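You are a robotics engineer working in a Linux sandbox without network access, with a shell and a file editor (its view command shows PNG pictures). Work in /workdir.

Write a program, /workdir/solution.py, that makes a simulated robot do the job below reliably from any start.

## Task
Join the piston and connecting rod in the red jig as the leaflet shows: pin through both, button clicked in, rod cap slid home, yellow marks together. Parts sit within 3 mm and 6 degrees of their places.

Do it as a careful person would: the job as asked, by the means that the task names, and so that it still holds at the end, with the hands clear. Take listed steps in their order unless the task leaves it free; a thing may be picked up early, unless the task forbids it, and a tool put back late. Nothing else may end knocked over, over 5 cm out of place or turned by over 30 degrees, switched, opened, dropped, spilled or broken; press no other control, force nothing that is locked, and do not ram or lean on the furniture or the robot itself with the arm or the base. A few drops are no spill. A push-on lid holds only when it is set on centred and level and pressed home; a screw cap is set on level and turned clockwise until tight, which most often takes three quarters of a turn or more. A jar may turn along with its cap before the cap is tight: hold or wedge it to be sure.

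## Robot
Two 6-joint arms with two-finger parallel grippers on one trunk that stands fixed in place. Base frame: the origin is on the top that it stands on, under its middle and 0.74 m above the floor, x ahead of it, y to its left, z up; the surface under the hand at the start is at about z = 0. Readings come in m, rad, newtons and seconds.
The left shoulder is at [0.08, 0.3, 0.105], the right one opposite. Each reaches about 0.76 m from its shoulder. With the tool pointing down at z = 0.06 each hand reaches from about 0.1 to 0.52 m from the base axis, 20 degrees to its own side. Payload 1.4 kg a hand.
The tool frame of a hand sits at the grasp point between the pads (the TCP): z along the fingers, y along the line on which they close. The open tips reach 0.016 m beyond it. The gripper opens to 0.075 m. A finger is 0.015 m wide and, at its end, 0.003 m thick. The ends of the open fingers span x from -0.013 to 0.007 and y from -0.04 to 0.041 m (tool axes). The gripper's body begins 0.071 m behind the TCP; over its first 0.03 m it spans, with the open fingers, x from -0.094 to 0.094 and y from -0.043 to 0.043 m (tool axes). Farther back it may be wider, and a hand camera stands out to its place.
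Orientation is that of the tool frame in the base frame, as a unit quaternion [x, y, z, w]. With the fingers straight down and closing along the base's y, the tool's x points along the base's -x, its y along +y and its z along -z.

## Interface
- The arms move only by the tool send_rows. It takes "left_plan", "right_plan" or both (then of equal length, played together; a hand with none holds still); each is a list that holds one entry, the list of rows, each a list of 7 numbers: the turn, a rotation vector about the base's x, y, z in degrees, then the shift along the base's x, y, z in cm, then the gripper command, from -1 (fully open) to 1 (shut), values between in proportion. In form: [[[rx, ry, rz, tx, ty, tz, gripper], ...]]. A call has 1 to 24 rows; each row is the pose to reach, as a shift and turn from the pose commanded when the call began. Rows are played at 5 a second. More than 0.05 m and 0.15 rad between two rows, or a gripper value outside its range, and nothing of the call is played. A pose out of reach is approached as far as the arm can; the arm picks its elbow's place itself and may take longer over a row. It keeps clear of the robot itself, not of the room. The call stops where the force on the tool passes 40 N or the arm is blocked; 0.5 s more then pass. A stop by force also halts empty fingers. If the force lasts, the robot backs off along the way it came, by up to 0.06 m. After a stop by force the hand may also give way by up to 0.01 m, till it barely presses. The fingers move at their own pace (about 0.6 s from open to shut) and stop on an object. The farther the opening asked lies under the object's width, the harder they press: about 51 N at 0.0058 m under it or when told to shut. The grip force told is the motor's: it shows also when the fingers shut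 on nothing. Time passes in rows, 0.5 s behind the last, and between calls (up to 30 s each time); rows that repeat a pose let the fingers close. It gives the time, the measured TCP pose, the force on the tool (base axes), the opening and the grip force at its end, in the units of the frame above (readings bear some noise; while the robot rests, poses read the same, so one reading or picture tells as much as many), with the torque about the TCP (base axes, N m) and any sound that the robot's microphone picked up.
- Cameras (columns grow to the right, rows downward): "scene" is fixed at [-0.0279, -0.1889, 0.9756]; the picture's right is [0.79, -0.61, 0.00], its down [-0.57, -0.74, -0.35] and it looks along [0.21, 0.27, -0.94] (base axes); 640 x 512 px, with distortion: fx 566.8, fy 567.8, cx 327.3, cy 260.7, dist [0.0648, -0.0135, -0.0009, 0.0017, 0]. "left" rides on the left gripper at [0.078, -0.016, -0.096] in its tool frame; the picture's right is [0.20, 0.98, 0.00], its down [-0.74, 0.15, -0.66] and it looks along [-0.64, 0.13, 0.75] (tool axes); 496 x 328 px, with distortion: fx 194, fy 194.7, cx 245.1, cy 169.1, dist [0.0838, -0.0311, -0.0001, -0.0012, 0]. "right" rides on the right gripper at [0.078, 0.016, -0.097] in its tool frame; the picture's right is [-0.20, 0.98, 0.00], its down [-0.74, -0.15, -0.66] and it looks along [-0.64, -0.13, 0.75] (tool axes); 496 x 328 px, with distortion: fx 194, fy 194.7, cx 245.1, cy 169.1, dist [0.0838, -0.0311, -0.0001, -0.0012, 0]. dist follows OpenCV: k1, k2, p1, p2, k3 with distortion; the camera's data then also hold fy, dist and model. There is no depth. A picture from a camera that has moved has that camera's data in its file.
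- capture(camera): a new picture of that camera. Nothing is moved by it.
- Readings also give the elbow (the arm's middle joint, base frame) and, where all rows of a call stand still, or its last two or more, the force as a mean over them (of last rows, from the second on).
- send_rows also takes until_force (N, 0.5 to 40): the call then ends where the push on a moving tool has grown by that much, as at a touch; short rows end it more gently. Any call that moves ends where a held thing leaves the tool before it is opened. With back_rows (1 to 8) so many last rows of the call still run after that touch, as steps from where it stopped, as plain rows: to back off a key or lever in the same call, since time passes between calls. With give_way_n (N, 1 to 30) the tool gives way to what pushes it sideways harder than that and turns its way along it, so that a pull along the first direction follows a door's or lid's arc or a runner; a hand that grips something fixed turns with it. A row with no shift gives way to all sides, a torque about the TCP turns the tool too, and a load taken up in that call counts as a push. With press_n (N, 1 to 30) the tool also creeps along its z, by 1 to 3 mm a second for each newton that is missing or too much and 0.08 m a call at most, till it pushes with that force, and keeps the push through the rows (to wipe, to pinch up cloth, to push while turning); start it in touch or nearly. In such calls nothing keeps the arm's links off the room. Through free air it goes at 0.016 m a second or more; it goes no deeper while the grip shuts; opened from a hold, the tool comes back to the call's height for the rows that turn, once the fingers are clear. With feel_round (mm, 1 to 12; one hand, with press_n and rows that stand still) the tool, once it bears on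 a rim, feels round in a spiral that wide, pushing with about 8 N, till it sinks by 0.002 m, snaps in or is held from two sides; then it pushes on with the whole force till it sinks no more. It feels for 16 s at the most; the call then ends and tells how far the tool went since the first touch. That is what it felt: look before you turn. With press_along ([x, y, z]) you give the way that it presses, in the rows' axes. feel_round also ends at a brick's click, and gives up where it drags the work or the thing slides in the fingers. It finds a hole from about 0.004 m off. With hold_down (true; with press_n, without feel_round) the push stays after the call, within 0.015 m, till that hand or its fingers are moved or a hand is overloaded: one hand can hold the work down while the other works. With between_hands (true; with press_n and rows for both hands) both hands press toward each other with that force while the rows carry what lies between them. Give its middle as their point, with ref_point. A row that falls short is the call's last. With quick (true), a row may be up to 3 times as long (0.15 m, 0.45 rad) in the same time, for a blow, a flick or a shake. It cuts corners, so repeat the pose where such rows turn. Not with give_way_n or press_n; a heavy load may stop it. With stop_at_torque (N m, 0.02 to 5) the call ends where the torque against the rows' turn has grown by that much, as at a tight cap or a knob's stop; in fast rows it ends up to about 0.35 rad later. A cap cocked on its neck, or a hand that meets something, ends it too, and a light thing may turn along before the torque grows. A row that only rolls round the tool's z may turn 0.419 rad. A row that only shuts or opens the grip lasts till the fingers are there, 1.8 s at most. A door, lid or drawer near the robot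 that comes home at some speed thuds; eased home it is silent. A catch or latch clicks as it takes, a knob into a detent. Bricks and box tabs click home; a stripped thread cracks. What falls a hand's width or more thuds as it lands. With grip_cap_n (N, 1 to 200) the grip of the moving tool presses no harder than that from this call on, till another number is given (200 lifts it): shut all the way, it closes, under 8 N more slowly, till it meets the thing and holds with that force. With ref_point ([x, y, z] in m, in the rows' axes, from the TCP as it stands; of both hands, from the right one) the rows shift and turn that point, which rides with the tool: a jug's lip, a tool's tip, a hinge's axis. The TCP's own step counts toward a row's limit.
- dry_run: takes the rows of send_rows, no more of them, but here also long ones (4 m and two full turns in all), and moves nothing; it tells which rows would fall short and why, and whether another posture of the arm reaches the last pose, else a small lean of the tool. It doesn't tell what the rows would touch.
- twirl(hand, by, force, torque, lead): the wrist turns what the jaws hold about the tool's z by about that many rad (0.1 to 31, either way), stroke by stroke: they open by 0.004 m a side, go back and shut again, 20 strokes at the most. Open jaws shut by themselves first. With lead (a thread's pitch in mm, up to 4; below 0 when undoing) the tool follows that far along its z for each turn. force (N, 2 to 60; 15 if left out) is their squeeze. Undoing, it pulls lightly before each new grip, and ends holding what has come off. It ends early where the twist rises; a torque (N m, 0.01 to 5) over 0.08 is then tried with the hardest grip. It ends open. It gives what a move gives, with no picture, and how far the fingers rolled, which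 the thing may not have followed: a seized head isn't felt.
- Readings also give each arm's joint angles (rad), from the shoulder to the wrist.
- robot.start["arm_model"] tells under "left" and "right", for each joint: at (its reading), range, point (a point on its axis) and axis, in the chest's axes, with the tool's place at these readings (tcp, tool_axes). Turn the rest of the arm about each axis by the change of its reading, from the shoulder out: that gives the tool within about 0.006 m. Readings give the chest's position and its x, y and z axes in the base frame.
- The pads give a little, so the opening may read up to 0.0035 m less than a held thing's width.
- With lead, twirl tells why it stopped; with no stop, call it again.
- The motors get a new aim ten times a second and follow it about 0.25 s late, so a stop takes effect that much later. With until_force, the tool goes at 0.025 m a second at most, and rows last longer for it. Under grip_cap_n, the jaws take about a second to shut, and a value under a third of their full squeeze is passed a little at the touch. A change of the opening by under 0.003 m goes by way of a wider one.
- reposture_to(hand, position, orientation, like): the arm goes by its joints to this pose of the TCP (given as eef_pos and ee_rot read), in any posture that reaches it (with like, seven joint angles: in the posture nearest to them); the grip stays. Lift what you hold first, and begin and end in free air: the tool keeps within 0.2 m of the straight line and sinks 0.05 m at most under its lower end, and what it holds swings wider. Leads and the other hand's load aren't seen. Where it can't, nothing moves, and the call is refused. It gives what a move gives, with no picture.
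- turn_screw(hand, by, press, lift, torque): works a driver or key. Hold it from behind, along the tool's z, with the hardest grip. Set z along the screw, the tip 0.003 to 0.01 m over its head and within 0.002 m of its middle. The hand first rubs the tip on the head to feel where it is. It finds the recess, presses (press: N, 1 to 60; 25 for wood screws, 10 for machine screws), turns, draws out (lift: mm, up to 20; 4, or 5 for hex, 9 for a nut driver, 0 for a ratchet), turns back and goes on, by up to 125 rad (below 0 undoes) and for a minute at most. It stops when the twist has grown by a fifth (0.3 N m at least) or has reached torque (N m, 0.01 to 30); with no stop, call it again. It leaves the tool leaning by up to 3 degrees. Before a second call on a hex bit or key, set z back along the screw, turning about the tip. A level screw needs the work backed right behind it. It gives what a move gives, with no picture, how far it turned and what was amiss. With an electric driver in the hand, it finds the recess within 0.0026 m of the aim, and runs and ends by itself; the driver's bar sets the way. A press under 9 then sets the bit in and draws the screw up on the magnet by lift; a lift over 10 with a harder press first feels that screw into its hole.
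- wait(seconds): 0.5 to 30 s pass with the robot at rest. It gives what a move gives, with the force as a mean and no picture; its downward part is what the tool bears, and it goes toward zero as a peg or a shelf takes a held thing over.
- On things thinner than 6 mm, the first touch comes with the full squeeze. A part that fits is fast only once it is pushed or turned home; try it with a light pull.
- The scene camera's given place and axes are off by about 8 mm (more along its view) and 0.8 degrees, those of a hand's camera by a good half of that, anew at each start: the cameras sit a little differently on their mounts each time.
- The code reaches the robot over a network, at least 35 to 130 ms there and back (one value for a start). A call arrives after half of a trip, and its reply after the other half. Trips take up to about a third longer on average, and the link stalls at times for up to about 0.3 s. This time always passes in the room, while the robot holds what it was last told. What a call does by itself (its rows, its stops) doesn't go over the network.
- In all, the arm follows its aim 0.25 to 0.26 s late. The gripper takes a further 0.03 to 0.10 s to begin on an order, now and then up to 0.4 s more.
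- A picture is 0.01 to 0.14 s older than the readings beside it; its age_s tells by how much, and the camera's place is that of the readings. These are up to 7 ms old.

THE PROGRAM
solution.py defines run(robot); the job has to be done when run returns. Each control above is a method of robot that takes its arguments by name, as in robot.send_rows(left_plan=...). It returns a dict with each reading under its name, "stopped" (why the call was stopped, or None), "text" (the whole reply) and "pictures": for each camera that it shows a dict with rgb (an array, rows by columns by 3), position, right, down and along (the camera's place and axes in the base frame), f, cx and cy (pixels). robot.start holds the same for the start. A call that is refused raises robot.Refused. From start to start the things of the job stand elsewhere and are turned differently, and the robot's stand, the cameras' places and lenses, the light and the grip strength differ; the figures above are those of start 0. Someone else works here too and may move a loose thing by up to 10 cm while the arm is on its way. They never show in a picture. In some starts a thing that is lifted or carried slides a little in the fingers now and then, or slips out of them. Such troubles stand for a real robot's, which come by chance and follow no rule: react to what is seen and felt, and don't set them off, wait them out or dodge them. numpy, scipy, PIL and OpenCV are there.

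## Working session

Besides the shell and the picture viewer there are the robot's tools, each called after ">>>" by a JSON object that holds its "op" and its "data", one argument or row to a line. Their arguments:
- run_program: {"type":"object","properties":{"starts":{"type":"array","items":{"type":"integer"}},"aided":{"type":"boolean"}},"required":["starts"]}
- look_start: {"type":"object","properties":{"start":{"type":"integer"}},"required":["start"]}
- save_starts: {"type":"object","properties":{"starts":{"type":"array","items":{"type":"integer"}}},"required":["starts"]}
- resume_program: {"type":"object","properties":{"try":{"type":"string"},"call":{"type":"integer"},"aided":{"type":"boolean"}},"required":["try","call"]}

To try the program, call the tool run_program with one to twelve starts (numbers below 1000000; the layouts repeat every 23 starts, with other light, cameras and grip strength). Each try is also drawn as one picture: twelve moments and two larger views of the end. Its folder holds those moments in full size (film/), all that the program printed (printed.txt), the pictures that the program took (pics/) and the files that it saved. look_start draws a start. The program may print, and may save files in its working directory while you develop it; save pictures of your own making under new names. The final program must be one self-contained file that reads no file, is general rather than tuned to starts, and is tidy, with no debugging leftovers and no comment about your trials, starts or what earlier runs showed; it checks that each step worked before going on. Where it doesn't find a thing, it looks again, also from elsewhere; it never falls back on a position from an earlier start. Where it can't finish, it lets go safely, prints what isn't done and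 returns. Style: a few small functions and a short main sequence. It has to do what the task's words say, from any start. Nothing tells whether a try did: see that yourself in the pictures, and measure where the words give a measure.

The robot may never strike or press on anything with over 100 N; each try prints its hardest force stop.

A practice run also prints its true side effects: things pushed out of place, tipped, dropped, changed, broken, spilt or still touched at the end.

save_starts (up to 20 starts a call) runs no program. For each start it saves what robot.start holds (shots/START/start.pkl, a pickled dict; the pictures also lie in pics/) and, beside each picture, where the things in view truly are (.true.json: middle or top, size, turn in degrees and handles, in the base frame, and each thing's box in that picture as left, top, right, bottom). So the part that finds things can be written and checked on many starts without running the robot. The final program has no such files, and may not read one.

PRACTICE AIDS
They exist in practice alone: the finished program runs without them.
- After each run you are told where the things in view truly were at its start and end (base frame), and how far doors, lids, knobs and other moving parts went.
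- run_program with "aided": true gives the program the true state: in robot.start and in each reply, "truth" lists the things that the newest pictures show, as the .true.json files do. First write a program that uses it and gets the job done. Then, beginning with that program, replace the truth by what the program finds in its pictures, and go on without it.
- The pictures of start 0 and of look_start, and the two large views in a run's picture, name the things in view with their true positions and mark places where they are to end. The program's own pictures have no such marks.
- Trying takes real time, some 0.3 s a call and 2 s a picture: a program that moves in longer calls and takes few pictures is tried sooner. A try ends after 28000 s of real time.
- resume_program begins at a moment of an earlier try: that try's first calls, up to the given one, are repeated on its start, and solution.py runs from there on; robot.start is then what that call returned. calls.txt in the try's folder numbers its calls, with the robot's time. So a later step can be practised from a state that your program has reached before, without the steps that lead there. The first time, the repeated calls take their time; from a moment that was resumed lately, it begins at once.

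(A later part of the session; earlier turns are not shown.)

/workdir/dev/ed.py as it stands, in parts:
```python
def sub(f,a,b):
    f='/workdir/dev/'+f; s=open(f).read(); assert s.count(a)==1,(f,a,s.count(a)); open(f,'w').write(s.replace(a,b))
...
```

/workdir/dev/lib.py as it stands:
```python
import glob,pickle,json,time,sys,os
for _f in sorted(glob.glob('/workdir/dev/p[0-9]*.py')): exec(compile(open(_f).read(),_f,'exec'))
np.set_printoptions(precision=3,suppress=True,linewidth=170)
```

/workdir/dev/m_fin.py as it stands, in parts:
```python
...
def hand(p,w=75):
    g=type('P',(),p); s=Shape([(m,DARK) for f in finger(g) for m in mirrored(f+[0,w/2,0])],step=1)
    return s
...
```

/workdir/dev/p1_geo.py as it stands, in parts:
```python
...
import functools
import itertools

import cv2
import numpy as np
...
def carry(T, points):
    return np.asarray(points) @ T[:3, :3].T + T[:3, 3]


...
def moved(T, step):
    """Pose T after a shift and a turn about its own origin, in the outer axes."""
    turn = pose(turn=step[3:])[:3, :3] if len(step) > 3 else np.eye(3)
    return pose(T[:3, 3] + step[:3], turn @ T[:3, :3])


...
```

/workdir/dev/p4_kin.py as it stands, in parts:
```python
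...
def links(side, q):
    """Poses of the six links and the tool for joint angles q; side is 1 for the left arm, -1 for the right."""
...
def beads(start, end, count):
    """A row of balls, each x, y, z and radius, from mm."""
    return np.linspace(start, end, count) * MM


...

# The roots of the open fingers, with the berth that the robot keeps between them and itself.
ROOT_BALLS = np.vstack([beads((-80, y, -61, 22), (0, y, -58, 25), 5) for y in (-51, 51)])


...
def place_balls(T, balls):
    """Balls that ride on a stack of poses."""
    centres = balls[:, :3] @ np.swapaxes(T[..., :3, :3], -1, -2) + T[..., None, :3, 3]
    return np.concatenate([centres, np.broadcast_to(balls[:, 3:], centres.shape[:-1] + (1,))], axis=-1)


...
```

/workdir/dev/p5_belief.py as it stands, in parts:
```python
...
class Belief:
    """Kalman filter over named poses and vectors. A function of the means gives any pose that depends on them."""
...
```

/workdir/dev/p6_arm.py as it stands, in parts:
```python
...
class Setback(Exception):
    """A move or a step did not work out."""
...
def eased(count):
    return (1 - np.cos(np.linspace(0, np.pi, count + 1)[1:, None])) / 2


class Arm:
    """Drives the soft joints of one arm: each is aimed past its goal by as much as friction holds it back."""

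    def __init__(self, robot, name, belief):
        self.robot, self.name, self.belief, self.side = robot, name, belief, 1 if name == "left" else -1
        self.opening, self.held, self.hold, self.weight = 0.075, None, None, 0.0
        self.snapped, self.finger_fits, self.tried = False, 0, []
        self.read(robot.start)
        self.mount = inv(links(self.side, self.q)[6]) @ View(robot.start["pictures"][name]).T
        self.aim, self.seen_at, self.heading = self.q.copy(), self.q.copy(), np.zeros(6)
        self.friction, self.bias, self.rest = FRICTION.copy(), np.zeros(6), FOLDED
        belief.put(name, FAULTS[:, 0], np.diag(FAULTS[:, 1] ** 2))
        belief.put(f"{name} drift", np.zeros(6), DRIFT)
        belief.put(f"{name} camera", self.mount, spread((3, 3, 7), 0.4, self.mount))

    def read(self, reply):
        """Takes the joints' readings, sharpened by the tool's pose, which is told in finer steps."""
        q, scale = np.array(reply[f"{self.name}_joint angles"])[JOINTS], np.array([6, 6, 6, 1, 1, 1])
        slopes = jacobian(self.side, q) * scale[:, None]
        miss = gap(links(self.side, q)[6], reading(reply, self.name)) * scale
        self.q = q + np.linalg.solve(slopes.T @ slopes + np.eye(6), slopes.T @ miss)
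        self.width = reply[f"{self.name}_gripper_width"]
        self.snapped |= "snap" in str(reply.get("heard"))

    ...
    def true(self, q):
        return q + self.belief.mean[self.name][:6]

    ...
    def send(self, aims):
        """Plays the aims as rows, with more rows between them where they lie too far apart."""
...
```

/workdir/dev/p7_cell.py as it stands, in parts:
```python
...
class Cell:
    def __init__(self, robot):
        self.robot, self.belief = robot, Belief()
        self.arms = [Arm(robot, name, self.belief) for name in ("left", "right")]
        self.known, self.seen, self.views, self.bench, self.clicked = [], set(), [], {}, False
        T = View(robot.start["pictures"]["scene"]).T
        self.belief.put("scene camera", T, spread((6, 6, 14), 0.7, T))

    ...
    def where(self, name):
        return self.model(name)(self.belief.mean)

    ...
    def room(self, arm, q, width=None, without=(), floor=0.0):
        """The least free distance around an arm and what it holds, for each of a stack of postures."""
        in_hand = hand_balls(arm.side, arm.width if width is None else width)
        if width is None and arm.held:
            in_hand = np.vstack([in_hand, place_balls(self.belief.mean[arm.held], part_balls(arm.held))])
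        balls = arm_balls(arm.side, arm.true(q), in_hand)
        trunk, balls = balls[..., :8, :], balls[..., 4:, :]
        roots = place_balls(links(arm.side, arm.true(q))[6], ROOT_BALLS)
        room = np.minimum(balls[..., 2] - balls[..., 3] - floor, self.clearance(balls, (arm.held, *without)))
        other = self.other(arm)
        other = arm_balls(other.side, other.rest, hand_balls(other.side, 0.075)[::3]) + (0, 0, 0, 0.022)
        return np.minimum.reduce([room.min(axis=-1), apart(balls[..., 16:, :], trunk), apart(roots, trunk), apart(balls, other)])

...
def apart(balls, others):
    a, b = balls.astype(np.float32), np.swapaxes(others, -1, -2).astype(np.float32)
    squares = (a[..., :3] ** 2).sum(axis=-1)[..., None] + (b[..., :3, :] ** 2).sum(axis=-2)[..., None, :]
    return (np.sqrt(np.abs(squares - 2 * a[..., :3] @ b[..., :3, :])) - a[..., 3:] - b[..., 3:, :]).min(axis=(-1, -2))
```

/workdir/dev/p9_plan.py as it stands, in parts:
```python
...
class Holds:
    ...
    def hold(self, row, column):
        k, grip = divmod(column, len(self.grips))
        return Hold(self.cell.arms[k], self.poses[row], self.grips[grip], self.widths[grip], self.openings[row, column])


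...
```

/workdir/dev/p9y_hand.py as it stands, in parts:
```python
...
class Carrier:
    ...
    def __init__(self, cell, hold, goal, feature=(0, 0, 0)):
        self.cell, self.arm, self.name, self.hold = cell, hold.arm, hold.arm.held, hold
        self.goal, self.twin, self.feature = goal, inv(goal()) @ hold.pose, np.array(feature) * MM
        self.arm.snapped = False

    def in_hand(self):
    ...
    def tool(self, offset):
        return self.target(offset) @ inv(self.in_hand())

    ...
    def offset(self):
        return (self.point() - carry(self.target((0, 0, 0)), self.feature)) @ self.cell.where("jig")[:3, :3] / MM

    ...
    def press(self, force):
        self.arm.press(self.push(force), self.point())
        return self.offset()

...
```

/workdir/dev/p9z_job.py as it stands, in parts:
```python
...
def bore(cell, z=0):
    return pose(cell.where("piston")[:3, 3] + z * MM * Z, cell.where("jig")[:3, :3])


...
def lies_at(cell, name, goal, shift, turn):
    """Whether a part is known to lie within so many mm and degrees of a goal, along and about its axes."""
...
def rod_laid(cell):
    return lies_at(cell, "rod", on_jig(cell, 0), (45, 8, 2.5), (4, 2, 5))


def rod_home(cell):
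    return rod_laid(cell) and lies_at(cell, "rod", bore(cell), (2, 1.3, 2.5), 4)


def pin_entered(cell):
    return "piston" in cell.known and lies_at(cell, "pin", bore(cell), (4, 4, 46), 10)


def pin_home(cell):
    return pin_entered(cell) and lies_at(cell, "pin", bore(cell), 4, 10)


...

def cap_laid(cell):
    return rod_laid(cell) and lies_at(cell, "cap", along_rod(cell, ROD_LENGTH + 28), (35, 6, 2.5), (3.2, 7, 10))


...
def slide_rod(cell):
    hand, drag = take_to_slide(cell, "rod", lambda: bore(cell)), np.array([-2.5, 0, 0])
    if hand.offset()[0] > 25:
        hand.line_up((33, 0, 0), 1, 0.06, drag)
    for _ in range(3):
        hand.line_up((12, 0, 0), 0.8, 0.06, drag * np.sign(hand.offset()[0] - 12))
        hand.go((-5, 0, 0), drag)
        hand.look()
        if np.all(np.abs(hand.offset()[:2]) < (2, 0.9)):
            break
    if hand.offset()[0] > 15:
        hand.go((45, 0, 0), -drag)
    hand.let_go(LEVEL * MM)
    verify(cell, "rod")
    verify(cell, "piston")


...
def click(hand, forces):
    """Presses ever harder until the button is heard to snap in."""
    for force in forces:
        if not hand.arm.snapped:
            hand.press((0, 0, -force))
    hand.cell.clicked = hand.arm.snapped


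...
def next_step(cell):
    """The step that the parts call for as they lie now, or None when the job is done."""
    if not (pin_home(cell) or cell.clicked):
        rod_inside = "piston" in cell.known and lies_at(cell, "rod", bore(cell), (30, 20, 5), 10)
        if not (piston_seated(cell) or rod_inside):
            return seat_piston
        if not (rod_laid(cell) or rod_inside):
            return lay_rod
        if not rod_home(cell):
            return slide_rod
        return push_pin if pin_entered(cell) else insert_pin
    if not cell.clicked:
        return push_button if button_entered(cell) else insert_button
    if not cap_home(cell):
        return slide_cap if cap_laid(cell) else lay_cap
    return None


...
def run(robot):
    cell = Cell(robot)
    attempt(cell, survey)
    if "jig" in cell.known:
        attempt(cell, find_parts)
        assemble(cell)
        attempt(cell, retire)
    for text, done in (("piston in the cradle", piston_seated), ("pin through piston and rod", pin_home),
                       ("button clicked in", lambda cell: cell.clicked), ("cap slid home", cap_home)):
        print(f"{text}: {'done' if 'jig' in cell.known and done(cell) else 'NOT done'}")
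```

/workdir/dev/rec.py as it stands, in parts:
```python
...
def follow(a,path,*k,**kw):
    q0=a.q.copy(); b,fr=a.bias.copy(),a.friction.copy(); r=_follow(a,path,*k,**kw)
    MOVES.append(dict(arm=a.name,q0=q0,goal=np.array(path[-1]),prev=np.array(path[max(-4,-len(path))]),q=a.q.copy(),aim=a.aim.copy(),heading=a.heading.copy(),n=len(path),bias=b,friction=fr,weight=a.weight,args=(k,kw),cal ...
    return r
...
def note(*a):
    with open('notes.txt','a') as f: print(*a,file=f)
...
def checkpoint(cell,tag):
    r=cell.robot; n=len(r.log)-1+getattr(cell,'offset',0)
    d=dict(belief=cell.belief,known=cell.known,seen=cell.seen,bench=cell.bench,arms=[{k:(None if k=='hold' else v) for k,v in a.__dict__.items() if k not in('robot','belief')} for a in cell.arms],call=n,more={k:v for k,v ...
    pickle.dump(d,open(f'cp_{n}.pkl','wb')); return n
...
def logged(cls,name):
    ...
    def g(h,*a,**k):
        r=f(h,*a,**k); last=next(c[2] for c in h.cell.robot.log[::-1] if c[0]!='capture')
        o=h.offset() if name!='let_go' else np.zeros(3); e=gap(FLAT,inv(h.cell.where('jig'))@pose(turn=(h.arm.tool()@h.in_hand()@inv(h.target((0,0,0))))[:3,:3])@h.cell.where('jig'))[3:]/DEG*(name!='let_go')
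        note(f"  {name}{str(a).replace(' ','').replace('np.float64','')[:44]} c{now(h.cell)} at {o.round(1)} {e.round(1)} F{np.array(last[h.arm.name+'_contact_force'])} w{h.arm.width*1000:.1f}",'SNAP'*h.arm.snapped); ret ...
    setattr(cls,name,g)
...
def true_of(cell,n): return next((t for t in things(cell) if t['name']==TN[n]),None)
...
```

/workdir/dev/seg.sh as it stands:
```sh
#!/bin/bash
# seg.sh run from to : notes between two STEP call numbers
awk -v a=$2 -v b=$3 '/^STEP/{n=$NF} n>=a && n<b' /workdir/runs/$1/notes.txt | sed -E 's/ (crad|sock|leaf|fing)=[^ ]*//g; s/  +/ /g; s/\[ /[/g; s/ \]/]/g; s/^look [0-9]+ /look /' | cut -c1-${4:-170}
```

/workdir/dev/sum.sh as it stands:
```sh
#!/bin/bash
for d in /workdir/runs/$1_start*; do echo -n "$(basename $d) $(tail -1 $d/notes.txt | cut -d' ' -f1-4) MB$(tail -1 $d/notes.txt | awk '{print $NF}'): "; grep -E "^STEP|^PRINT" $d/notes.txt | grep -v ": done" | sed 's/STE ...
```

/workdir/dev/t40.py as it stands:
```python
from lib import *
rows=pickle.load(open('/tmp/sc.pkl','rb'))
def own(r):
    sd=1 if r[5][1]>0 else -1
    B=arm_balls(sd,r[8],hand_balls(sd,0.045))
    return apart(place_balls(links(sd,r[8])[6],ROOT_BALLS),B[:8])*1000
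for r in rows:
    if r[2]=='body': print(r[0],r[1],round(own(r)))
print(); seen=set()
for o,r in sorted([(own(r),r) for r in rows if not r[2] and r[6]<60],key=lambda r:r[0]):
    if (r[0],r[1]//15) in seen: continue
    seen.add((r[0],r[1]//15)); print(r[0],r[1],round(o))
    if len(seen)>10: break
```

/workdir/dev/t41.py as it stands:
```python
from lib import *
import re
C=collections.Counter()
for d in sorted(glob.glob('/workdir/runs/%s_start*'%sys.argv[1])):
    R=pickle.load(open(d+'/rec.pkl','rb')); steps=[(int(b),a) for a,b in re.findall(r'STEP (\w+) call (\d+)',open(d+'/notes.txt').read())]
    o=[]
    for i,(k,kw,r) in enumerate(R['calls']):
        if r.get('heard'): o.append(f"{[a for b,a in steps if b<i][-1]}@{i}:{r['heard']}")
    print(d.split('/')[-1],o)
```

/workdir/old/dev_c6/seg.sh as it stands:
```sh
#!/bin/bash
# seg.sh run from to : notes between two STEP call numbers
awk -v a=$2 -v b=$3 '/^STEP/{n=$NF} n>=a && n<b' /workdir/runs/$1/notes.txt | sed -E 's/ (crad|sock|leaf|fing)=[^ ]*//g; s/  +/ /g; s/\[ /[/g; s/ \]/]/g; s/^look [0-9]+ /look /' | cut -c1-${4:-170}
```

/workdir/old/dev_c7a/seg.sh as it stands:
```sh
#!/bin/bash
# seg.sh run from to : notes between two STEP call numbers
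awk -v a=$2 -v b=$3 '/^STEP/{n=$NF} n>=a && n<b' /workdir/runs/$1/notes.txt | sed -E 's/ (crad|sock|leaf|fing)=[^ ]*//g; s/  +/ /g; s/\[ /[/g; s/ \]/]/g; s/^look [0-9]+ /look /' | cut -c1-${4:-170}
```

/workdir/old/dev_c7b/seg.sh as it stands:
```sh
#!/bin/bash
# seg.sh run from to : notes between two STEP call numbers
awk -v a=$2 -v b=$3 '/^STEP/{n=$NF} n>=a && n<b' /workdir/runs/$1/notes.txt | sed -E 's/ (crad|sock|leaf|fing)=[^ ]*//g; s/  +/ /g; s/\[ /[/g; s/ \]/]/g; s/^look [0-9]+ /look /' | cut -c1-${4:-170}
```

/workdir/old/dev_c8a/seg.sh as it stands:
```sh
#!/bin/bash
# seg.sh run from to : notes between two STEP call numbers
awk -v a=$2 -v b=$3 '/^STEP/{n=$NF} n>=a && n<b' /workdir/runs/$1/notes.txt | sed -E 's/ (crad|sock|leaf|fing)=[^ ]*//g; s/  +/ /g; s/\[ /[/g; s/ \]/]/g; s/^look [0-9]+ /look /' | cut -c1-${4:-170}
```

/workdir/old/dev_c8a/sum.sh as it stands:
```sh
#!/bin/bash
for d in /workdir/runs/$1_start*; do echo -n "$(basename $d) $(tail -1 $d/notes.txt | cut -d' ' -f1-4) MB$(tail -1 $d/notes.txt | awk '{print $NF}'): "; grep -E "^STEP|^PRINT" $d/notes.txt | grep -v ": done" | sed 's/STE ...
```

```bash
cd /workdir/dev; cat > /tmp/e.py <<'E'
from ed import *
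sub('p1_geo.py','import itertools\n','import itertools\nimport re\n')
sub('p6_arm.py','''    def __init__(self, robot, name, belief):
        self.robot, self.name, self.belief, self.side = robot, name, belief, 1 if name == "left" else -1
''','''    def __init__(self, robot, name, belief, sounds):
        self.robot, self.belief, self.sounds = robot, belief, sounds
        self.name, self.side = name, 1 if name == "left" else -1
''')
sub('p6_arm.py','self.snapped, self.finger_fits, self.tried = False, 0, []','self.finger_fits, self.tried = 0, []')
sub('p6_arm.py','''        self.snapped |= "snap" in str(reply.get("heard"))''','''        self.sounds += re.findall("snap|pop", str(reply.get("heard")))''')
sub('p7_cell.py','''        self.robot, self.belief = robot, Belief()
        self.arms = [Arm(robot, name, self.belief) for name in ("left", "right")]
        self.known, self.seen, self.views, self.bench, self.clicked = [], set(), [], {}, False
''','''        self.robot, self.belief, self.sounds = robot, Belief(), []
        self.arms = [Arm(robot, name, self.belief, self.sounds) for name in ("left", "right")]
        self.known, self.seen, self.views, self.bench = [], set(), [], {}
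''')
sub('p9y_hand.py','''        self.arm.snapped = False
''','')
sub('p9z_job.py','''        if not hand.arm.snapped:
            hand.press((0, 0, -force))
    hand.cell.clicked = hand.arm.snapped
''','''        if not button_clicked(hand.cell):
            hand.press((0, 0, -force))
''')
sub('p9z_job.py','''def cap_laid(cell):''','''def button_clicked(cell):
    """Whether the button was heard to snap in, and has not popped out since."""
    return cell.sounds[-1:] == ["snap"]


def cap_laid(cell):''')
sub('p9z_job.py','if not (pin_home(cell) or cell.clicked):','if not (pin_home(cell) or button_clicked(cell)):')
sub('p9z_job.py','    if not cell.clicked:','    if not button_clicked(cell):')
sub('p9z_job.py','lambda cell: cell.clicked','button_clicked')
sub('rec.py',"'SNAP'*h.arm.snapped","' '.join(h.cell.sounds)")
sub('rec.py',"if k in('clicked',)","if k in('sounds',)")
E
./r /tmp/e.py; grep -n "snapped\|\.clicked" *.py | head; ./r -c "import rec"
```

```text
(no output)
```

>>> {"op": "run_program", "data": {
  "starts": [116,117,119,120,122,124]
}}

```text
start 116: the program ran to its end; ended at 1093 s after 376 calls; force stops 0; side effects: none; picture: runs/023_start116/film.png
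truly, at the start (base frame, m): piston middle [0.383, 0.226, 0.038], turned 93.0 degrees; connecting rod middle [0.384, -0.002, 0.01], turned -93.0 degrees; gudgeon pin middle [0.337, 0.027, 0.009], turned 90.0 degrees; rod cap middle [0.336, -0.246, 0.01], turned 0.0 degrees; pin button middle [0.261, -0.326, 0.012], turned 1.0 degrees; rod nut carton middle [0.613, -0.399, 0.027], turned -88.0 degrees; leaflet middle [0.545, 0.022, 0.133], turned -89.0 degrees; rod nut carton middle [0.624, -0.487, 0.027], turned -87.0 degrees; rod nut carton middle [0.608, -0.575, 0.027], turned -86.0 degrees; scraper ring carton middle [0.623, 0.582, 0.04], turned -86.0 degrees; scraper ring carton middle [0.62, 0.675, 0.04], turned -87.0 degrees
truly, at the end (base frame, m): piston middle [0.255, 0.14, 0.052], turned -90.0 degrees; connecting rod middle [0.255, 0.058, 0.051], turned -90.0 degrees; rod cap middle [0.255, -0.018, 0.052], turned -90.0 degrees; pin button middle [0.255, 0.136, 0.083], turned 48.0 degrees
Setback: the left arm was held up: stopped in row 23 (left hand): the held thing left the tool; the commanded pose is now the measured one.
To report: the pin slipped from the fingers and was dropped.

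start 117: the program ran to its end; ended at 828 s after 277 calls; force stops 0; side effects: none; picture: runs/023_start117/film.png
truly, at the start (base frame, m): piston middle [0.271, 0.202, 0.038], turned -153.0 degrees; connecting rod middle [0.348, -0.009, 0.01], turned -88.0 degrees; gudgeon pin middle [0.322, -0.369, 0.024], turned -99.0 degrees; rod cap middle [0.117, -0.058, 0.01], turned 43.0 degrees; pin button middle [0.275, -0.066, 0.008], turned -93.0 degrees; scraper ring carton middle [0.573, 0.439, 0.04], turned -96.0 degrees; rod nut carton middle [0.563, -0.449, 0.027], turned -88.0 degrees; leaflet middle [0.524, 0.024, 0.133], turned -87.0 degrees; scraper ring carton middle [0.573, 0.532, 0.04], turned -86.0 degrees; rod nut carton middle [0.574, -0.537, 0.027], turned -87.0 degrees; rod nut carton middle [0.558, -0.625, 0.027], turned -86.0 degrees; scraper ring carton middle [0.57, 0.625, 0.04], turned -87.0 degrees
truly, at the end (base frame, m): piston middle [0.205, 0.09, 0.052], turned -90.0 degrees; connecting rod middle [0.205, 0.007, 0.051], turned -90.0 degrees; rod cap middle [0.205, -0.068, 0.052], turned -90.0 degrees; pin button middle [0.205, 0.086, 0.083], turned 176.0 degrees

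start 119: the program ran to its end; ended at 1101 s after 393 calls; force stops 0; side effects: none; picture: runs/023_start119/film.png
truly, at the start (base frame, m): piston middle [0.154, 0.143, 0.038], turned -163.0 degrees; connecting rod middle [0.368, 0.143, 0.01], turned -74.0 degrees; gudgeon pin middle [0.157, -0.182, 0.024], turned 37.0 degrees; rod cap middle [0.173, -0.051, 0.01], turned 138.0 degrees; pin button middle [0.323, -0.244, 0.008], turned 76.0 degrees; rod nut carton middle [0.613, -0.299, 0.027], turned -88.0 degrees; rod nut carton middle [0.624, -0.387, 0.027], turned -87.0 degrees; rod nut carton middle [0.608, -0.475, 0.027], turned -86.0 degrees; leaflet middle [0.584, 0.057, 0.133], turned -83.0 degrees; scraper ring carton middle [0.623, 0.589, 0.04], turned -96.0 degrees
truly, at the end (base frame, m): piston middle [0.255, 0.24, 0.052], turned -90.0 degrees; connecting rod middle [0.255, 0.158, 0.051], turned -90.0 degrees; rod cap middle [0.255, 0.082, 0.052], turned -90.0 degrees; pin button middle [0.255, 0.236, 0.083], turned -113.0 degrees
Setback: the left arm was held up: stopped in row 1 (left hand): the held thing left the tool; the commanded pose is now the measured one.
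To report: the rod slipped from the fingers and was dropped.
Setback: the left arm was held up: out of reach.

start 120: the program ran to its end; ended at 1210 s after 420 calls; force stops 0; side effects: none; picture: runs/023_start120/film.png
truly, at the start (base frame, m): piston middle [0.311, 0.329, 0.038], turned 171.0 degrees; connecting rod middle [0.361, 0.013, 0.01], turned -98.0 degrees; gudgeon pin middle [0.323, -0.218, 0.024], turned 25.0 degrees; rod cap middle [0.325, -0.159, 0.01], turned -119.0 degrees; pin button middle [0.187, -0.181, 0.008], turned 31.0 degrees; leaflet middle [0.585, 0.149, 0.133], turned -95.0 degrees; rod nut carton middle [0.613, -0.299, 0.027], turned -88.0 degrees; rod nut carton middle [0.624, -0.387, 0.027], turned -87.0 degrees; rod nut carton middle [0.608, -0.475, 0.027], turned -86.0 degrees; scraper ring carton middle [0.623, 0.589, 0.04], turned -96.0 degrees
truly, at the end (base frame, m): piston middle [0.255, 0.24, 0.052], turned -90.0 degrees; connecting rod middle [0.255, 0.157, 0.051], turned -90.0 degrees; rod cap middle [0.255, 0.082, 0.052], turned -90.0 degrees; pin button middle [0.255, 0.236, 0.083], turned 80.0 degrees; rod nut carton middle [0.613, -0.299, 0.027], turned -88.0 degrees
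Setback: the left arm was held up: stopped in row 8 (left hand): the held thing left the tool; the commanded pose is now the measured one.
To report: the pin slipped from the fingers and was dropped.

start 122: the program ran to its end; ended at 776 s after 282 calls; force stops 0; side effects: none; picture: runs/023_start122/film.png
truly, at the start (base frame, m): piston middle [0.364, 0.425, 0.038], turned 150.0 degrees; connecting rod middle [0.361, 0.106, 0.01], turned -86.0 degrees; gudgeon pin middle [0.044, -0.071, 0.024], turned 128.0 degrees; rod cap middle [0.257, -0.256, 0.01], turned -138.0 degrees; pin button middle [0.187, 0.102, 0.008], turned 155.0 degrees; rod nut carton middle [0.613, -0.299, 0.027], turned -88.0 degrees; rod nut carton middle [0.624, -0.387, 0.027], turned -87.0 degrees; leaflet middle [0.573, 0.065, 0.133], turned -79.0 degrees; rod nut carton middle [0.608, -0.475, 0.027], turned -86.0 degrees; scraper ring carton middle [0.623, 0.589, 0.04], turned -96.0 degrees
truly, at the end (base frame, m): piston middle [0.255, 0.24, 0.052], turned -90.0 degrees; connecting rod middle [0.255, 0.158, 0.051], turned -90.0 degrees; rod cap middle [0.255, 0.082, 0.052], turned -90.0 degrees; pin button middle [0.255, 0.236, 0.083], turned -115.0 degrees; rod nut carton middle [0.613, -0.299, 0.027], turned -88.0 degrees

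start 124: the program ran to its end; ended at 950 s after 330 calls; force stops 0; side effects: none; picture: runs/023_start124/film.png
truly, at the start (base frame, m): piston middle [0.12, 0.161, 0.038], turned -63.0 degrees; connecting rod middle [0.246, 0.047, 0.01], turned 134.0 degrees; gudgeon pin middle [0.409, -0.291, 0.009], turned -127.0 degrees; rod cap middle [0.602, -0.25, 0.01], turned 165.0 degrees; pin button middle [0.376, -0.092, 0.008], turned 80.0 degrees; scraper ring carton middle [0.236, 0.433, 0.04], turned -51.0 degrees; leaflet middle [0.485, 0.104, 0.133], turned -37.0 degrees; scraper ring carton middle [0.17, 0.498, 0.04], turned -41.0 degrees; scraper ring carton middle [0.103, 0.562, 0.04], turned -42.0 degrees
truly, at the end (base frame, m): piston middle [0.223, -0.075, 0.052], turned -45.0 degrees; connecting rod middle [0.281, -0.133, 0.051], turned -45.0 degrees; rod cap middle [0.335, -0.186, 0.052], turned -45.0 degrees; pin button middle [0.226, -0.077, 0.083], turned -78.0 degrees; scraper ring carton middle [0.236, 0.433, 0.04], turned -51.0 degrees; scraper ring carton middle [0.17, 0.498, 0.04], turned -41.0 degrees; scraper ring carton middle [0.103, 0.562, 0.04], turned -42.0 degrees; leaflet middle [0.485, 0.104, 0.133], turned -37.0 degrees
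```

```bash
cd /workdir/dev; ./sum.sh 023; ./r t41.py 023; cat t38.py | head -30; ./r t38.py 023 2>&1 | cut -c1-260
```

```text
023_start116 wall 1697 cpu 341 MB547: survey@0;find_parts@18;seat_piston@52;lay_rod@102;slide_rod@127;insert_pin@156;!stopped in row 23 (left hand): the held;PRINT To report: the pin slipped from th;insert_pin@215;push_pin@260;insert_button@273;lay_cap@321;slide_cap@350;retire@375;
023_start117 wall 1377 cpu 289 MB532: survey@0;find_parts@18;seat_piston@52;lay_rod@83;slide_rod@108;insert_pin@135;push_pin@162;insert_button@178;lay_cap@203;slide_cap@250;retire@275;
023_start119 wall 1688 cpu 317 MB573: survey@0;find_parts@18;seat_piston@49;lay_rod@113;!stopped in row 1 (left hand): the held ;PRINT To report: the rod slipped from th;lay_rod@138;slide_rod@160;insert_pin@187;slide_rod@235;push_pin@257;!out of reach.;push_pin@268;insert_button@279;push_button@334;lay_cap@342;slide_cap@367;retire@391;
023_start120 wall 1902 cpu 378 MB593: survey@0;find_parts@17;seat_piston@64;lay_rod@97;slide_rod@120;slide_rod@164;insert_pin@187;!stopped in row 8 (left hand): the held ;PRINT To report: the pin slipped from th;insert_pin@228;insert_button@278;push_button@357;lay_cap@367;slide_cap@392;retire@418;
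023_start122 wall 1360 cpu 280 MB536: survey@0;find_parts@16;seat_piston@44;lay_rod@95;slide_rod@115;slide_rod@144;insert_pin@180;insert_button@205;lay_cap@229;slide_cap@253;retire@280;
023_start124 wall 1569 cpu 320 MB495: survey@0;find_parts@18;seat_piston@51;lay_rod@88;slide_rod@113;insert_pin@139;push_pin@199;insert_button@212;lay_cap@255;slide_cap@303;retire@328;
023_start116 ['insert_button@316:snap']
023_start117 ['insert_button@198:snap']
023_start119 ['push_button@339:snap']
023_start120 ['push_button@364:snap']
023_start122 ['insert_button@225:snap']
023_start124 ['insert_button@251:snap']
"t38 run : what happened round drops and stops"
from lib import *
for f in sorted(glob.glob(f'/workdir/runs/{sys.argv[1]}*/rec.pkl')):
    R=pickle.load(open(f,'rb')); C=R['calls']; run=f.split('/')[-2]
    for i,(k,kw,r) in enumerate(C):
        if r.get('heard') and 'snap' not in str(r['heard']): print(run,i,'heard',r['heard'])
        for a,b in r.items():
            if 'out of reach' in a: print(run,i,a[:5],b[:90],r[a.split()[0]+'_eef_pos'],np.array(r[a.split()[0]+'_joint angles'])[JOINTS].round(2))
        if r.get('stopped') and 'left the tool' in r['stopped']:
            arm=[a for a in ('left','right') if a+'_plan' in kw][0]; held=[l for l in R['looks'] if l['call']<i+8]
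            name=next((w for w in re.findall(r'To report: the (\w+)',open(f.replace('rec.pkl','notes.txt')).read())[sum('left the tool' in str(c[2].get('stopped')) for c in C[:i]):]),'') if (re:=__import__('re')) else ''
            print(run,i,name,r['stopped'][:30])
            for j in range(i-4,i+2):
                k,kw,r=C[j]; t=r.get('truth'); t=t['things'] if isinstance(t,dict) else t or []
                print('    ',j,k,r.get('time_s'),len(kw.get(arm+'_plan',[[]])[0]),r.get(arm+'_eef_pos'),r.get(arm+'_gripper_width'),r.get(arm+'_gripper_force'),[(x['centre'],x['tilt']) for x in t if x['name']=={'piston':'piston','rod':'connecting rod','pin':'gudgeon pin','button':'pin button','cap':'rod cap'}.get(name)][:1])
023_start116 187 pin stopped in row 23 (left hand):
     183 send_rows 616.5 9 [0.3534, 0.4269, 0.0186] 0.0366 0.1 []
     184 send_rows 618.1 5 [0.3533, 0.427, 0.019] 0.0175 54.9 []
     185 send_rows 620.3 8 [0.354, 0.4278, 0.0682] 0.0175 55.1 []
     186 capture None 0 None None None []
     187 send_rows 628.0 24 [0.332, 0.4156, 0.1435] 0.0 42.6 []
     188 reposture_to 628.8 0 [0.3321, 0.4146, 0.1431] 0.0 42.4 []
023_start119 126 rod stopped in row 1 (left hand): 
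     122 send_rows 496.3 5 [0.3708, 0.1306, 0.0215] 0.0397 0.1 []
     123 send_rows 498.0 5 [0.3713, 0.1312, 0.0221] 0.0219 52.8 []
     124 send_rows 500.2 8 [0.3715, 0.131, 0.0792] 0.0 40.5 []
     125 capture None 0 None None None []
     126 send_rows 505.5 20 [0.3724, 0.1305, 0.0791] 0.0 40.9 []
     127 reposture_to 506.3 0 [0.3725, 0.1303, 0.079] 0.0 40.7 []
023_start119 266 left  row 7 (row 7: the arm would meet the robot's body; short by 0.004 m and 0.017 rad) [0.2517, 0.2295, 0.0969] [ 0.38 -0.46  2.3   0.92  1.6  -0.04]
023_start120 217 pin stopped in row 8 (left hand): 
     213 capture None 0 None None None []
     214 send_rows 674.1 6 [0.1344, -0.1011, 0.0974] 0.0366 0.1 []
     215 send_rows 676.7 10 [0.1338, -0.1012, 0.0608] 0.0366 0.1 []
     216 send_rows 678.3 5 [0.134, -0.1015, 0.0611] 0.0178 58.0 []
     217 send_rows 680.9 8 [0.136, -0.1015, 0.111] 0.0 44.6 []
     218 reposture_to 681.7 0 [0.1358, -0.1015, 0.111] 0.0 44.9 []
```

```bash
cd /workdir/dev; ./seg.sh 023_start119 160 279 210 | grep -v "^look" | head -60
```

```text
STEP slide_rod call 160
take rod left lean 0 open 40 c160 rod [0.245 0.108 0.051] tilt 0
 width 21.6 in hand [-0.3 0. 1.5 0. 1.8 0.]
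 go((33,0,0),array([-2.5,0.,0.])) c168 at [31.5 -1.3 1.] [0.1 0.8 0.1] F[4.5 -7.9 2.4] w21.6 
 line_up((33,0,0),1,0.06,array([-2.5,0.,0.])) c173 at [31.6 -0.9 1.] [0.2 0.7 0.2] F[1.8 -2.3 0.3] w21.6 
 go((12,0,0),array([-2.5,0.,0.])) c174 at [10.5 -1.2 0.9] [0.2 0.7 0.6] F[4.4 -8.2 1.9] w21.6 
 line_up((12,0,0),0.8,0.06,array([-2.5,0.,0.])) c179 at [9.9 -0.9 1.] [0.1 0.7 0.6] F[1. -2.6 1.] w21.6 
 go((-5,0,0),array([-2.5,0.,0.])) c180 at [-3.4 -0.1 0.3] [0.4 -0. -0.2] F[3.9 -8.5 2.3] w21.6 
 let_go(0.051000000000000004,) c183 at [0. 0. 0.] [-0. 0. 0.] F[-0.7 -0.5 -4.4] w39.4 
after c187: piston [-26.2 0.1 51.1] [-0.1 0.1 0.] rod [-27.8 -0.4 51.1] [-0.3 -0.3 0.] 
STEP insert_pin call 187
take pin left lean 30 open 37 c191 pin [0.153 -0.185 0.025] tilt 0
 width 17.8 in hand [0.2 0. 0.5 0. -3.4 0.]
 arrive() c208 at [-7.3 -7. 54.9] [-1.8 2.5 -0.1] F[3.5 -1.1 3.9] w17.8 
 go((0,0,28),None) c209 at [-1.5 0.8 29.6] [0.5 0.1 0.3] F[3.6 -2.5 2.8] w17.8 
 line_up((0,0,28),0.8) c212 at [-0. 0.4 28.3] [-0.7 0.3 0.4] F[3.4 1.4 -1.4] w17.8 
 go((0,0,-3),(0,0,0)) c213 at [7.6 1.8 21.5] [3.2 -2.5 -0.2] F[-4.8 2.1 20.6] w17.8 
 go((0,0,28),None) c214 at [1. 2. 28.5] [0.1 -0.1 -0.5] F[-4.1 -0.2 -5.5] w17.8 
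 line_up((0,0,28),0.8) c217 at [0.3 -0.1 28.8] [-0. -0.1 -0.1] F[4.2 -2.5 2.8] w17.8 
 go((0,0,-3),(0,0,0)) c218 at [9.6 11.6 21.] [4.6 -2.8 -0.6] F[-2.2 2.2 16.6] w17.8 
 go((1.5,0,28),None) c219 at [0.5 0.7 28.2] [0.3 -0.1 0.2] F[-4.3 0.1 -6.2] w17.8 
 line_up((1.5,0,28),0.8) c222 at [1. 0.3 27.5] [0.1 -0.3 0.3] F[-2.3 -1. -1.5] w17.8 
 go((1.5,0,-3),(0,0,0)) c223 at [11.8 1.6 19.7] [2.6 -3.2 -0.] F[-2.7 4.8 16.9] w17.8 
 go((-1.5,0,28),None) c224 at [-0.9 0.6 28.7] [0.3 0.2 0.2] F[-4.5 -2.1 -6.5] w17.8 
 line_up((-1.5,0,28),0.8) c227 at [-2. 0.2 28.5] [-0.2 0.1 0.2] F[-1.7 -2.3 -0.8] w17.8 
 go((-1.5,0,-3),(0,0,0)) c228 at [1.5 -2.2 10.6] [1.2 -0.9 -0.] F[-3.1 2.1 12.] w17.8 
 press((0,0,-6),) c230 at [1.5 -2.1 11.1] [1.1 -0.9 0.1] F[0.7 -0.1 -0.2] w17.8 
 let_go() c232 at [0. 0. 0.] [-0. 0. -0.] F[-3.2 -1.6 -5.5] w36.7 
after c235: piston [-25.8 0.9 50.8] [-0.2 0.1 -0.4] rod [-27.7 -0.5 51.3] [-0.2 -0.2 -0.1] pin [-25.2 0.1 86.] [1.8 1.4 0.] 
STEP slide_rod call 235
take rod left lean 0 open 40 c235 rod [0.244 0.156 0.052] tilt 0
 width 21.6 in hand [-0.3 0. -0.4 0. -0.9 0.]
 go((12,0,0),array([2.5,-0.,-0.])) c243 at [13.4 1.9 -0.6] [0. -0.4 -0.4] F[-4.3 9.2 -1.2] w21.6 
 line_up((12,0,0),0.8,0.06,array([2.5,-0.,-0.])) c248 at [12.5 1.4 0.1] [-0.1 -0.2 -0.5] F[-0.3 4.8 -1.2] w21.6 
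 go((-5,0,0),array([-2.5,0.,0.])) c249 at [-3.4 -1.4 0.3] [-0.2 0.1 -0.1] F[2.4 -9.1 3.3] w21.6 
 let_go(0.051000000000000004,) c252 at [0. 0. 0.] [-0. 0. 0.] F[-0.7 0.1 -4.4] w39.7 
after c257: piston [-27.2 -0. 51.1] [-0.2 -0.1 0.1] rod [-27.6 0.1 51.] [-0.1 -0.2 -0.2] pin [-25.8 0.1 85.7] [2. 1.1 0.] 
STEP push_pin call 257
 go((0,0,9),None) c260 at [-0. -0.8 11.3] [0.2 0.1 -0.3] F[4. 1. 5.2] w9.5 
 line_up((0,0,9),1.2) c263 at [-0. 0. 8.3] [-0.7 0.1 -0.2] F[-2.7 0.7 -0.9] w9.5 
 go((0,0,-3),(0,0,0)) c264 at [0.3 0.4 -3.9] [-0.4 0.2 0.] F[5.6 -0.2 4.3] w9.5 
 go((0,0,(-36.399155117922945)),(0,0,0)) c265 at [0.2 0.2 -31.8] [0.6 -0.2 0.] F[3.2 -1.5 6.4] w9.5 
PRINT Setback: the left arm was held up: out of reach.
after c268: piston [-26.9 0. 51.4] [-0.3 0. -0.] rod [-27.4 0.2 51.1] [-0.1 -0.2 -0.3] pin [-25.7 0.1 85.8] [2. 1.2 0.] 
STEP push_pin call 268
 go((0,0,9),None) c271 at [0.4 -0.6 8.1] [-0.4 0.2 0.2] F[3.7 -1.7 3.1] w8.9 
 line_up((0,0,9),1.2) c272 at [0.5 -0.1 8.4] [-0.3 0.2 0.2] F[3.7 -1.7 3.1] w8.9 
 go((0,0,-3),(0,0,0)) c273 at [0.9 -0.7 -3.4] [-0.2 -0.2 -0.1] F[3.4 -2.8 3.6] w8.9 
 go((0,0,(-36.35877308268033)),(0,0,0)) c274 at [0.7 -0.9 -31.9] [0.1 -0.2 -0.2] F[3. -0.7 7.6] w8.9 
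 press((0,0,-12),) c276 at [0.3 -1.1 -32.6] [-0.1 -0.2 0.] F[0.7 0.4 2.2] w8.6 
after c279: piston [-26.9 0.2 51.4] [-0.2 0.1 -0.] rod [-27.5 0.3 51.] [-0. -0.1 -0.2] pin [-26.9 0.2 51.4] [-0.2 0.1 -0.] 
```

```bash
cd /workdir/dev; ./seg.sh 023_start120 120 187 190 | grep -v "^look" | head -40; echo; ./seg.sh 023_start122 115 180 190 | grep -v "^look"
```

```text
STEP slide_rod call 120
take rod left lean 0 open 40 c120 rod [0.244 0.109 0.052] tilt 0
 width 21.8 in hand [0.6 0. -0.1 0. -0.6 0.]
 go((33,0,0),array([-2.5,0.,0.])) c128 at [30. -1.1 1.1] [0.2 1. -0.4] F[1.9 -6.6 0.] w21.8 
 line_up((33,0,0),1,0.06,array([-2.5,0.,0.])) c133 at [28.6 -0.6 1.1] [-0.6 0.4 -0.] F[0. -0.9 -1.1] w21.8 
 go((12,0,0),array([-2.5,0.,0.])) c134 at [8.2 -0.9 2.1] [0.1 1.6 -0.3] F[2.9 -7.6 1.1] w21.8 
 line_up((12,0,0),0.8,0.06,array([-2.5,0.,0.])) c139 at [7.1 -1.2 2.1] [-0.2 0.9 0.] F[2.7 -1. -1.1] w21.8 
 go((-5,0,0),array([-2.5,0.,0.])) c140 at [-4.1 0.6 0.9] [0.4 0.7 -0.6] F[2.7 -8. 1.1] w21.8 
 go((12,0,0),array([2.5,-0.,-0.])) c142 at [15.1 1.1 -1.8] [-0.3 -1. -0.] F[-4.5 7.9 -2.9] w21.8 
 line_up((12,0,0),0.8,0.06,array([2.5,-0.,-0.])) c147 at [15.4 -0.5 -1.4] [0.2 -0.9 0.3] F[-3.5 5.5 0.8] w21.8 
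 go((-5,0,0),array([-2.5,0.,0.])) c148 at [-4. 0.2 0.8] [0.4 0.4 -0.7] F[1.7 -9.8 1.4] w21.8 
 go((12,0,0),array([2.5,-0.,-0.])) c150 at [14.7 0.4 -1.1] [-0. -0.8 0.] F[-4.6 8.9 -3.] w21.8 
 line_up((12,0,0),0.8,0.06,array([2.5,-0.,-0.])) c155 at [14.7 -0.1 -1.2] [-0.1 -1. 0.] F[-4.2 6.9 0.4] w21.8 
 go((-5,0,0),array([-2.5,0.,0.])) c156 at [-4.9 -0.2 1.8] [0.3 0.6 -0.5] F[1.6 -9.5 0.7] w21.8 
 let_go(0.051000000000000004,) c159 at [0. 0. 0.] [0. -0. -0.] F[0.4 0.1 -5.1] w40.0 
after c164: piston [-28.2 -0.2 51.3] [-0.5 0.4 -0.2] rod [-27.8 1.4 50.9] [0.1 -0.2 -0.6] 
STEP slide_rod call 164
take rod left lean 10 open 40 c164 rod [0.244 0.157 0.051] tilt 0
 width 21.8 in hand [-0.5 0. 0.3 0. -4.6 0.]
 go((12,0,0),array([2.5,-0.,-0.])) c172 at [13.2 0.8 -1.2] [0.2 -0.6 -0.7] F[-3.9 9.4 0.7] w21.8 
 line_up((12,0,0),0.8,0.06,array([2.5,-0.,-0.])) c177 at [12.8 0.1 0.] [0.1 0. -0.5] F[-0.4 0.6 -0.1] w21.8 
 go((-5,0,0),array([-2.5,0.,0.])) c178 at [-3.1 -0.9 -1.3] [-0.4 -0.5 -0.3] F[4. -10. 0.3] w21.8 
 let_go(0.051000000000000004,) c181 at [0. 0. 0.] [-0. 0. -0.] F[0.4 -0.4 -4.1] w39.6 
after c187: piston [-26.9 -0.1 51.9] [0.1 -0.2 0.3] rod [-27.9 0.4 50.9] [0. -0.5 -0.5] 

STEP slide_rod call 115
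take rod left lean 0 open 40 c115 rod [0.242 0.114 0.051] tilt 0
 width 21.7 in hand [0.8 0. 1.3 0. -4.5 0.]
 go((33,0,0),array([-2.5,0.,0.])) c125 at [30.2 -2.4 0.9] [-0. 0.7 0.6] F[4.7 -9.2 2.2] w21.7 
 line_up((33,0,0),1,0.06,array([-2.5,0.,0.])) c130 at [29.9 -1.3 0.9] [-0. 0.7 0.3] F[-0.9 1.1 0.7] w21.7 
 go((12,0,0),array([-2.5,0.,0.])) c131 at [11.1 -1.9 1.1] [-0.1 0.7 0.6] F[4.8 -8.4 1.6] w21.7 
 line_up((12,0,0),0.8,0.06,array([-2.5,0.,0.])) c136 at [9.7 -0.9 1.5] [0.1 1. 0.3] F[0.2 -2.1 0.9] w21.7 
 go((-5,0,0),array([-2.5,0.,0.])) c137 at [-1. -1. -1.1] [0.1 -0.8 0.1] F[3.3 -10.1 2.4] w21.7 
 let_go(0.051000000000000004,) c140 at [0. 0. 0.] [-0. 0. -0.] F[-0.5 -0.5 -3.9] w39.8 
after c144: piston [-26.5 0. 51.4] [-0.3 -0.1 -0.] rod [-28.6 0. 51.1] [-0.2 -0.6 -0.2] 
STEP slide_rod call 144
take rod left lean 11 open 40 c144 rod [0.24 0.163 0.052] tilt 1
 width 21.7 in hand [0.6 0. 0.6 0. -5.9 0.]
 go((12,0,0),array([2.5,-0.,-0.])) c151 at [10.3 0.7 -1.2] [-0.2 -0.5 0.1] F[-3.7 8.8 -1.8] w21.7 
 line_up((12,0,0),0.8,0.06,array([2.5,-0.,-0.])) c156 at [11. 1.1 0.8] [0.1 0.1 -0.] F[3.2 2.5 -0.3] w21.7 
 go((-5,0,0),array([-2.5,0.,0.])) c157 at [-3.6 -1.1 1.] [0.1 0.2 -0.] F[3.7 -8.3 1.7] w21.7 
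 go((12,0,0),array([2.5,-0.,-0.])) c159 at [11.6 1.4 -0.5] [0.1 -0.7 -0.2] F[-3. 9.1 -2.5] w21.7 
 line_up((12,0,0),0.8,0.06,array([2.5,-0.,-0.])) c164 at [11.2 0.6 0.2] [0. -0.5 -0.3] F[1.7 3.5 -0.2] w21.7 
 go((-5,0,0),array([-2.5,0.,0.])) c165 at [-2.9 -0.8 1.9] [0.3 0.2 0.] F[4. -8.2 0.8] w21.7 
 go((12,0,0),array([2.5,-0.,-0.])) c167 at [11.3 1.3 -0.2] [0. -0.4 -0.3] F[-3.5 8.8 -1.7] w21.7 
 line_up((12,0,0),0.8,0.06,array([2.5,-0.,-0.])) c172 at [11.2 0.6 0.5] [0.1 -0.2 -0.4] F[1.3 5.8 2.] w21.7 
 go((-5,0,0),array([-2.5,0.,0.])) c173 at [-2.5 -0.3 1.4] [0.1 0. -0.] F[3.9 -8. 1.] w21.7 
 let_go(0.051000000000000004,) c176 at [0. 0. 0.] [-0. 0. -0.] F[-0.8 -0.6 -3.9] w39.8 
after c180: piston [-27.3 -0.2 51.2] [-0.9 -0.6 -0.1] rod [-28.3 -0.2 51.] [-0.1 -0.5 -0.1] 
```

```bash
cd /workdir/dev; cat > /tmp/e.py <<'E'
from ed import *
sub('p4_kin.py','''# The roots of the open fingers, with the berth that the robot keeps between them and itself.
ROOT_BALLS = np.vstack([beads((-80, y, -61, 22), (0, y, -58, 25), 5) for y in (-51, 51)])
''','''# The roots of the open fingers and the camera, with the berth that the robot keeps between them and itself.
BERTH_BALLS = np.vstack([*(beads((-80, y, -61, 22), (0, y, -58, 25), 5) for y in (-51, 51)),
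                         beads((85, -17, -104, 25), (85, 17, -104, 25), 2)])
''')
sub('p7_cell.py','roots = place_balls(links(arm.side, arm.true(q))[6], ROOT_BALLS)','berth = place_balls(links(arm.side, arm.true(q))[6], BERTH_BALLS)')
sub('p7_cell.py','apart(roots, trunk)','apart(berth, trunk)')
sub('p9z_job.py','''    return rod_laid(cell) and lies_at(cell, "rod", bore(cell), (2, 1.3, 2.5), 4)


def pin_entered(cell):
    return "piston" in cell.known and lies_at(cell, "pin", bore(cell), (4, 4, 46), 10)


def pin_home(cell):
    return pin_entered(cell) and lies_at(cell, "pin", bore(cell), 4, 10)
''','''    return rod_laid(cell) and lies_at(cell, "rod", moved(bore(cell), cell.where("jig")[:3, 0] * -0.7 * MM), (2.7, 1.3, 2.5), 4)


def pin_entered(cell, proud=46):
    """Whether the pin stands in the bore, at most so many mm above its place."""
    return "piston" in cell.known and lies_at(cell, "pin", bore(cell), (4, 4, proud), 10)


def pin_home(cell):
    return pin_entered(cell, 4)
''')
sub('p9z_job.py','''        if np.all(np.abs(hand.offset()[:2]) < (2, 0.9)):''','''        if hand.offset()[0] < 2 and abs(hand.offset()[1]) < 0.9:''')
sub('p9z_job.py','''        if not rod_home(cell):
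''','''        if not (rod_home(cell) or pin_entered(cell, 32)):
''')
E
./r /tmp/e.py
cat > drops.py <<'E'
"practice only: lets parts fall on the way, to try the recovery"
from rec import *
import rec
rec.LIMIT=1000
DONE=set(); RNG=np.random.default_rng(int(os.getcwd().split('start')[-1])+int(os.getcwd().split('/')[-1][:3]))
WHICH=dict(piston=.7,rod=1,pin=.6,button=.6,cap=1); WATCH=[]
_sweep=Arm.sweep
def sweep(a,postures):
    if not a.held or a.held in DONE: return _sweep(a,postures)
    DONE.add(a.held)
    if RNG.random()>WHICH[a.held]: return _sweep(a,postures)
    path=[a.q]
    for q in postures: path+=list(path[-1]+(q-path[-1])*eased(3+int(np.abs(q-path[-1]).max()/.085)))
    a.follow(path[1:max(3,int(RNG.uniform(.15,1)*len(path)))])
    note(f'DROP {a.held} from {(a.tool()@a.belief.mean[a.held])[:3,3].round(3)} jig frame {(inv(a.belief.mean["jig"])@a.tool()@a.belief.mean[a.held])[:3,3].round(3)} c{len(a.robot.log)-1}'); WATCH[:]=[a.held]
    a.opening=a.hold.width+.006; a.send([a.aim]*5); a.opening=0; a.send([a.aim]*5)
    raise Setback('let fall for practice')
Arm.sweep=sweep
_l=Cell.look
def look2(cell,arm=None):
    v=_l(cell,arm)
    t=WATCH and true_of(cell,WATCH[0])
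    if t: note(f"LANDED {WATCH.pop()} {t['centre']} jig frame {carry(inv(cell.where('jig')),t['centre']).round(3)} tilt {t['tilt']} yaw {t['yaw']}")
    return v
Cell.look=look2
E
printf "import sys; sys.path.insert(0,'/workdir/dev')\nfrom drops import *\nrun=guarded(lib.run)\n" > ../solution.py; cat lib.py; sed -i 's/ROOT_BALLS/BERTH_BALLS/' t40.py
(./r t21.py 0 1 2 3 4 5 6 7 8 9 10 11 > /tmp/a2.txt 2>&1 &  ./r t21.py 12 13 14 15 16 17 18 19 20 21 22 > /tmp/b2.txt 2>&1; wait); diff <(cat /tmp/a.txt /tmp/b.txt | sed -E 's/ \([0-9]+s\)//g') <(cat /tmp/a2.txt /tmp/b2.txt | sed -E 's/ \([0-9]+s\)//g') | grep '^[<>]' | cut -c1-200
```

```text
import glob,pickle,json,time,sys,os
for _f in sorted(glob.glob('/workdir/dev/p[0-9]*.py')): exec(compile(open(_f).read(),_f,'exec'))
np.set_printoptions(precision=3,suppress=True,linewidth=170)
< 6:  | pis L0/0 | rod L10/10 | pin R30/30 | but R0/0 L20/20 | cap L0/0
> 6:  | pis L10/10 L10/10 | rod L10/10 | pin R30/30 | but R0/0 L20/20 | cap L0/0
< 15:  | pis L10/10 | rod L0/0 | pin R20/20 | but R13/30 L20/20 | cap R0/0
> 15:  | pis L10/10 | rod L0/0 | pin R0/0 L20/20 | but R7/20 R40/30 L20/20 | cap R0/0
```

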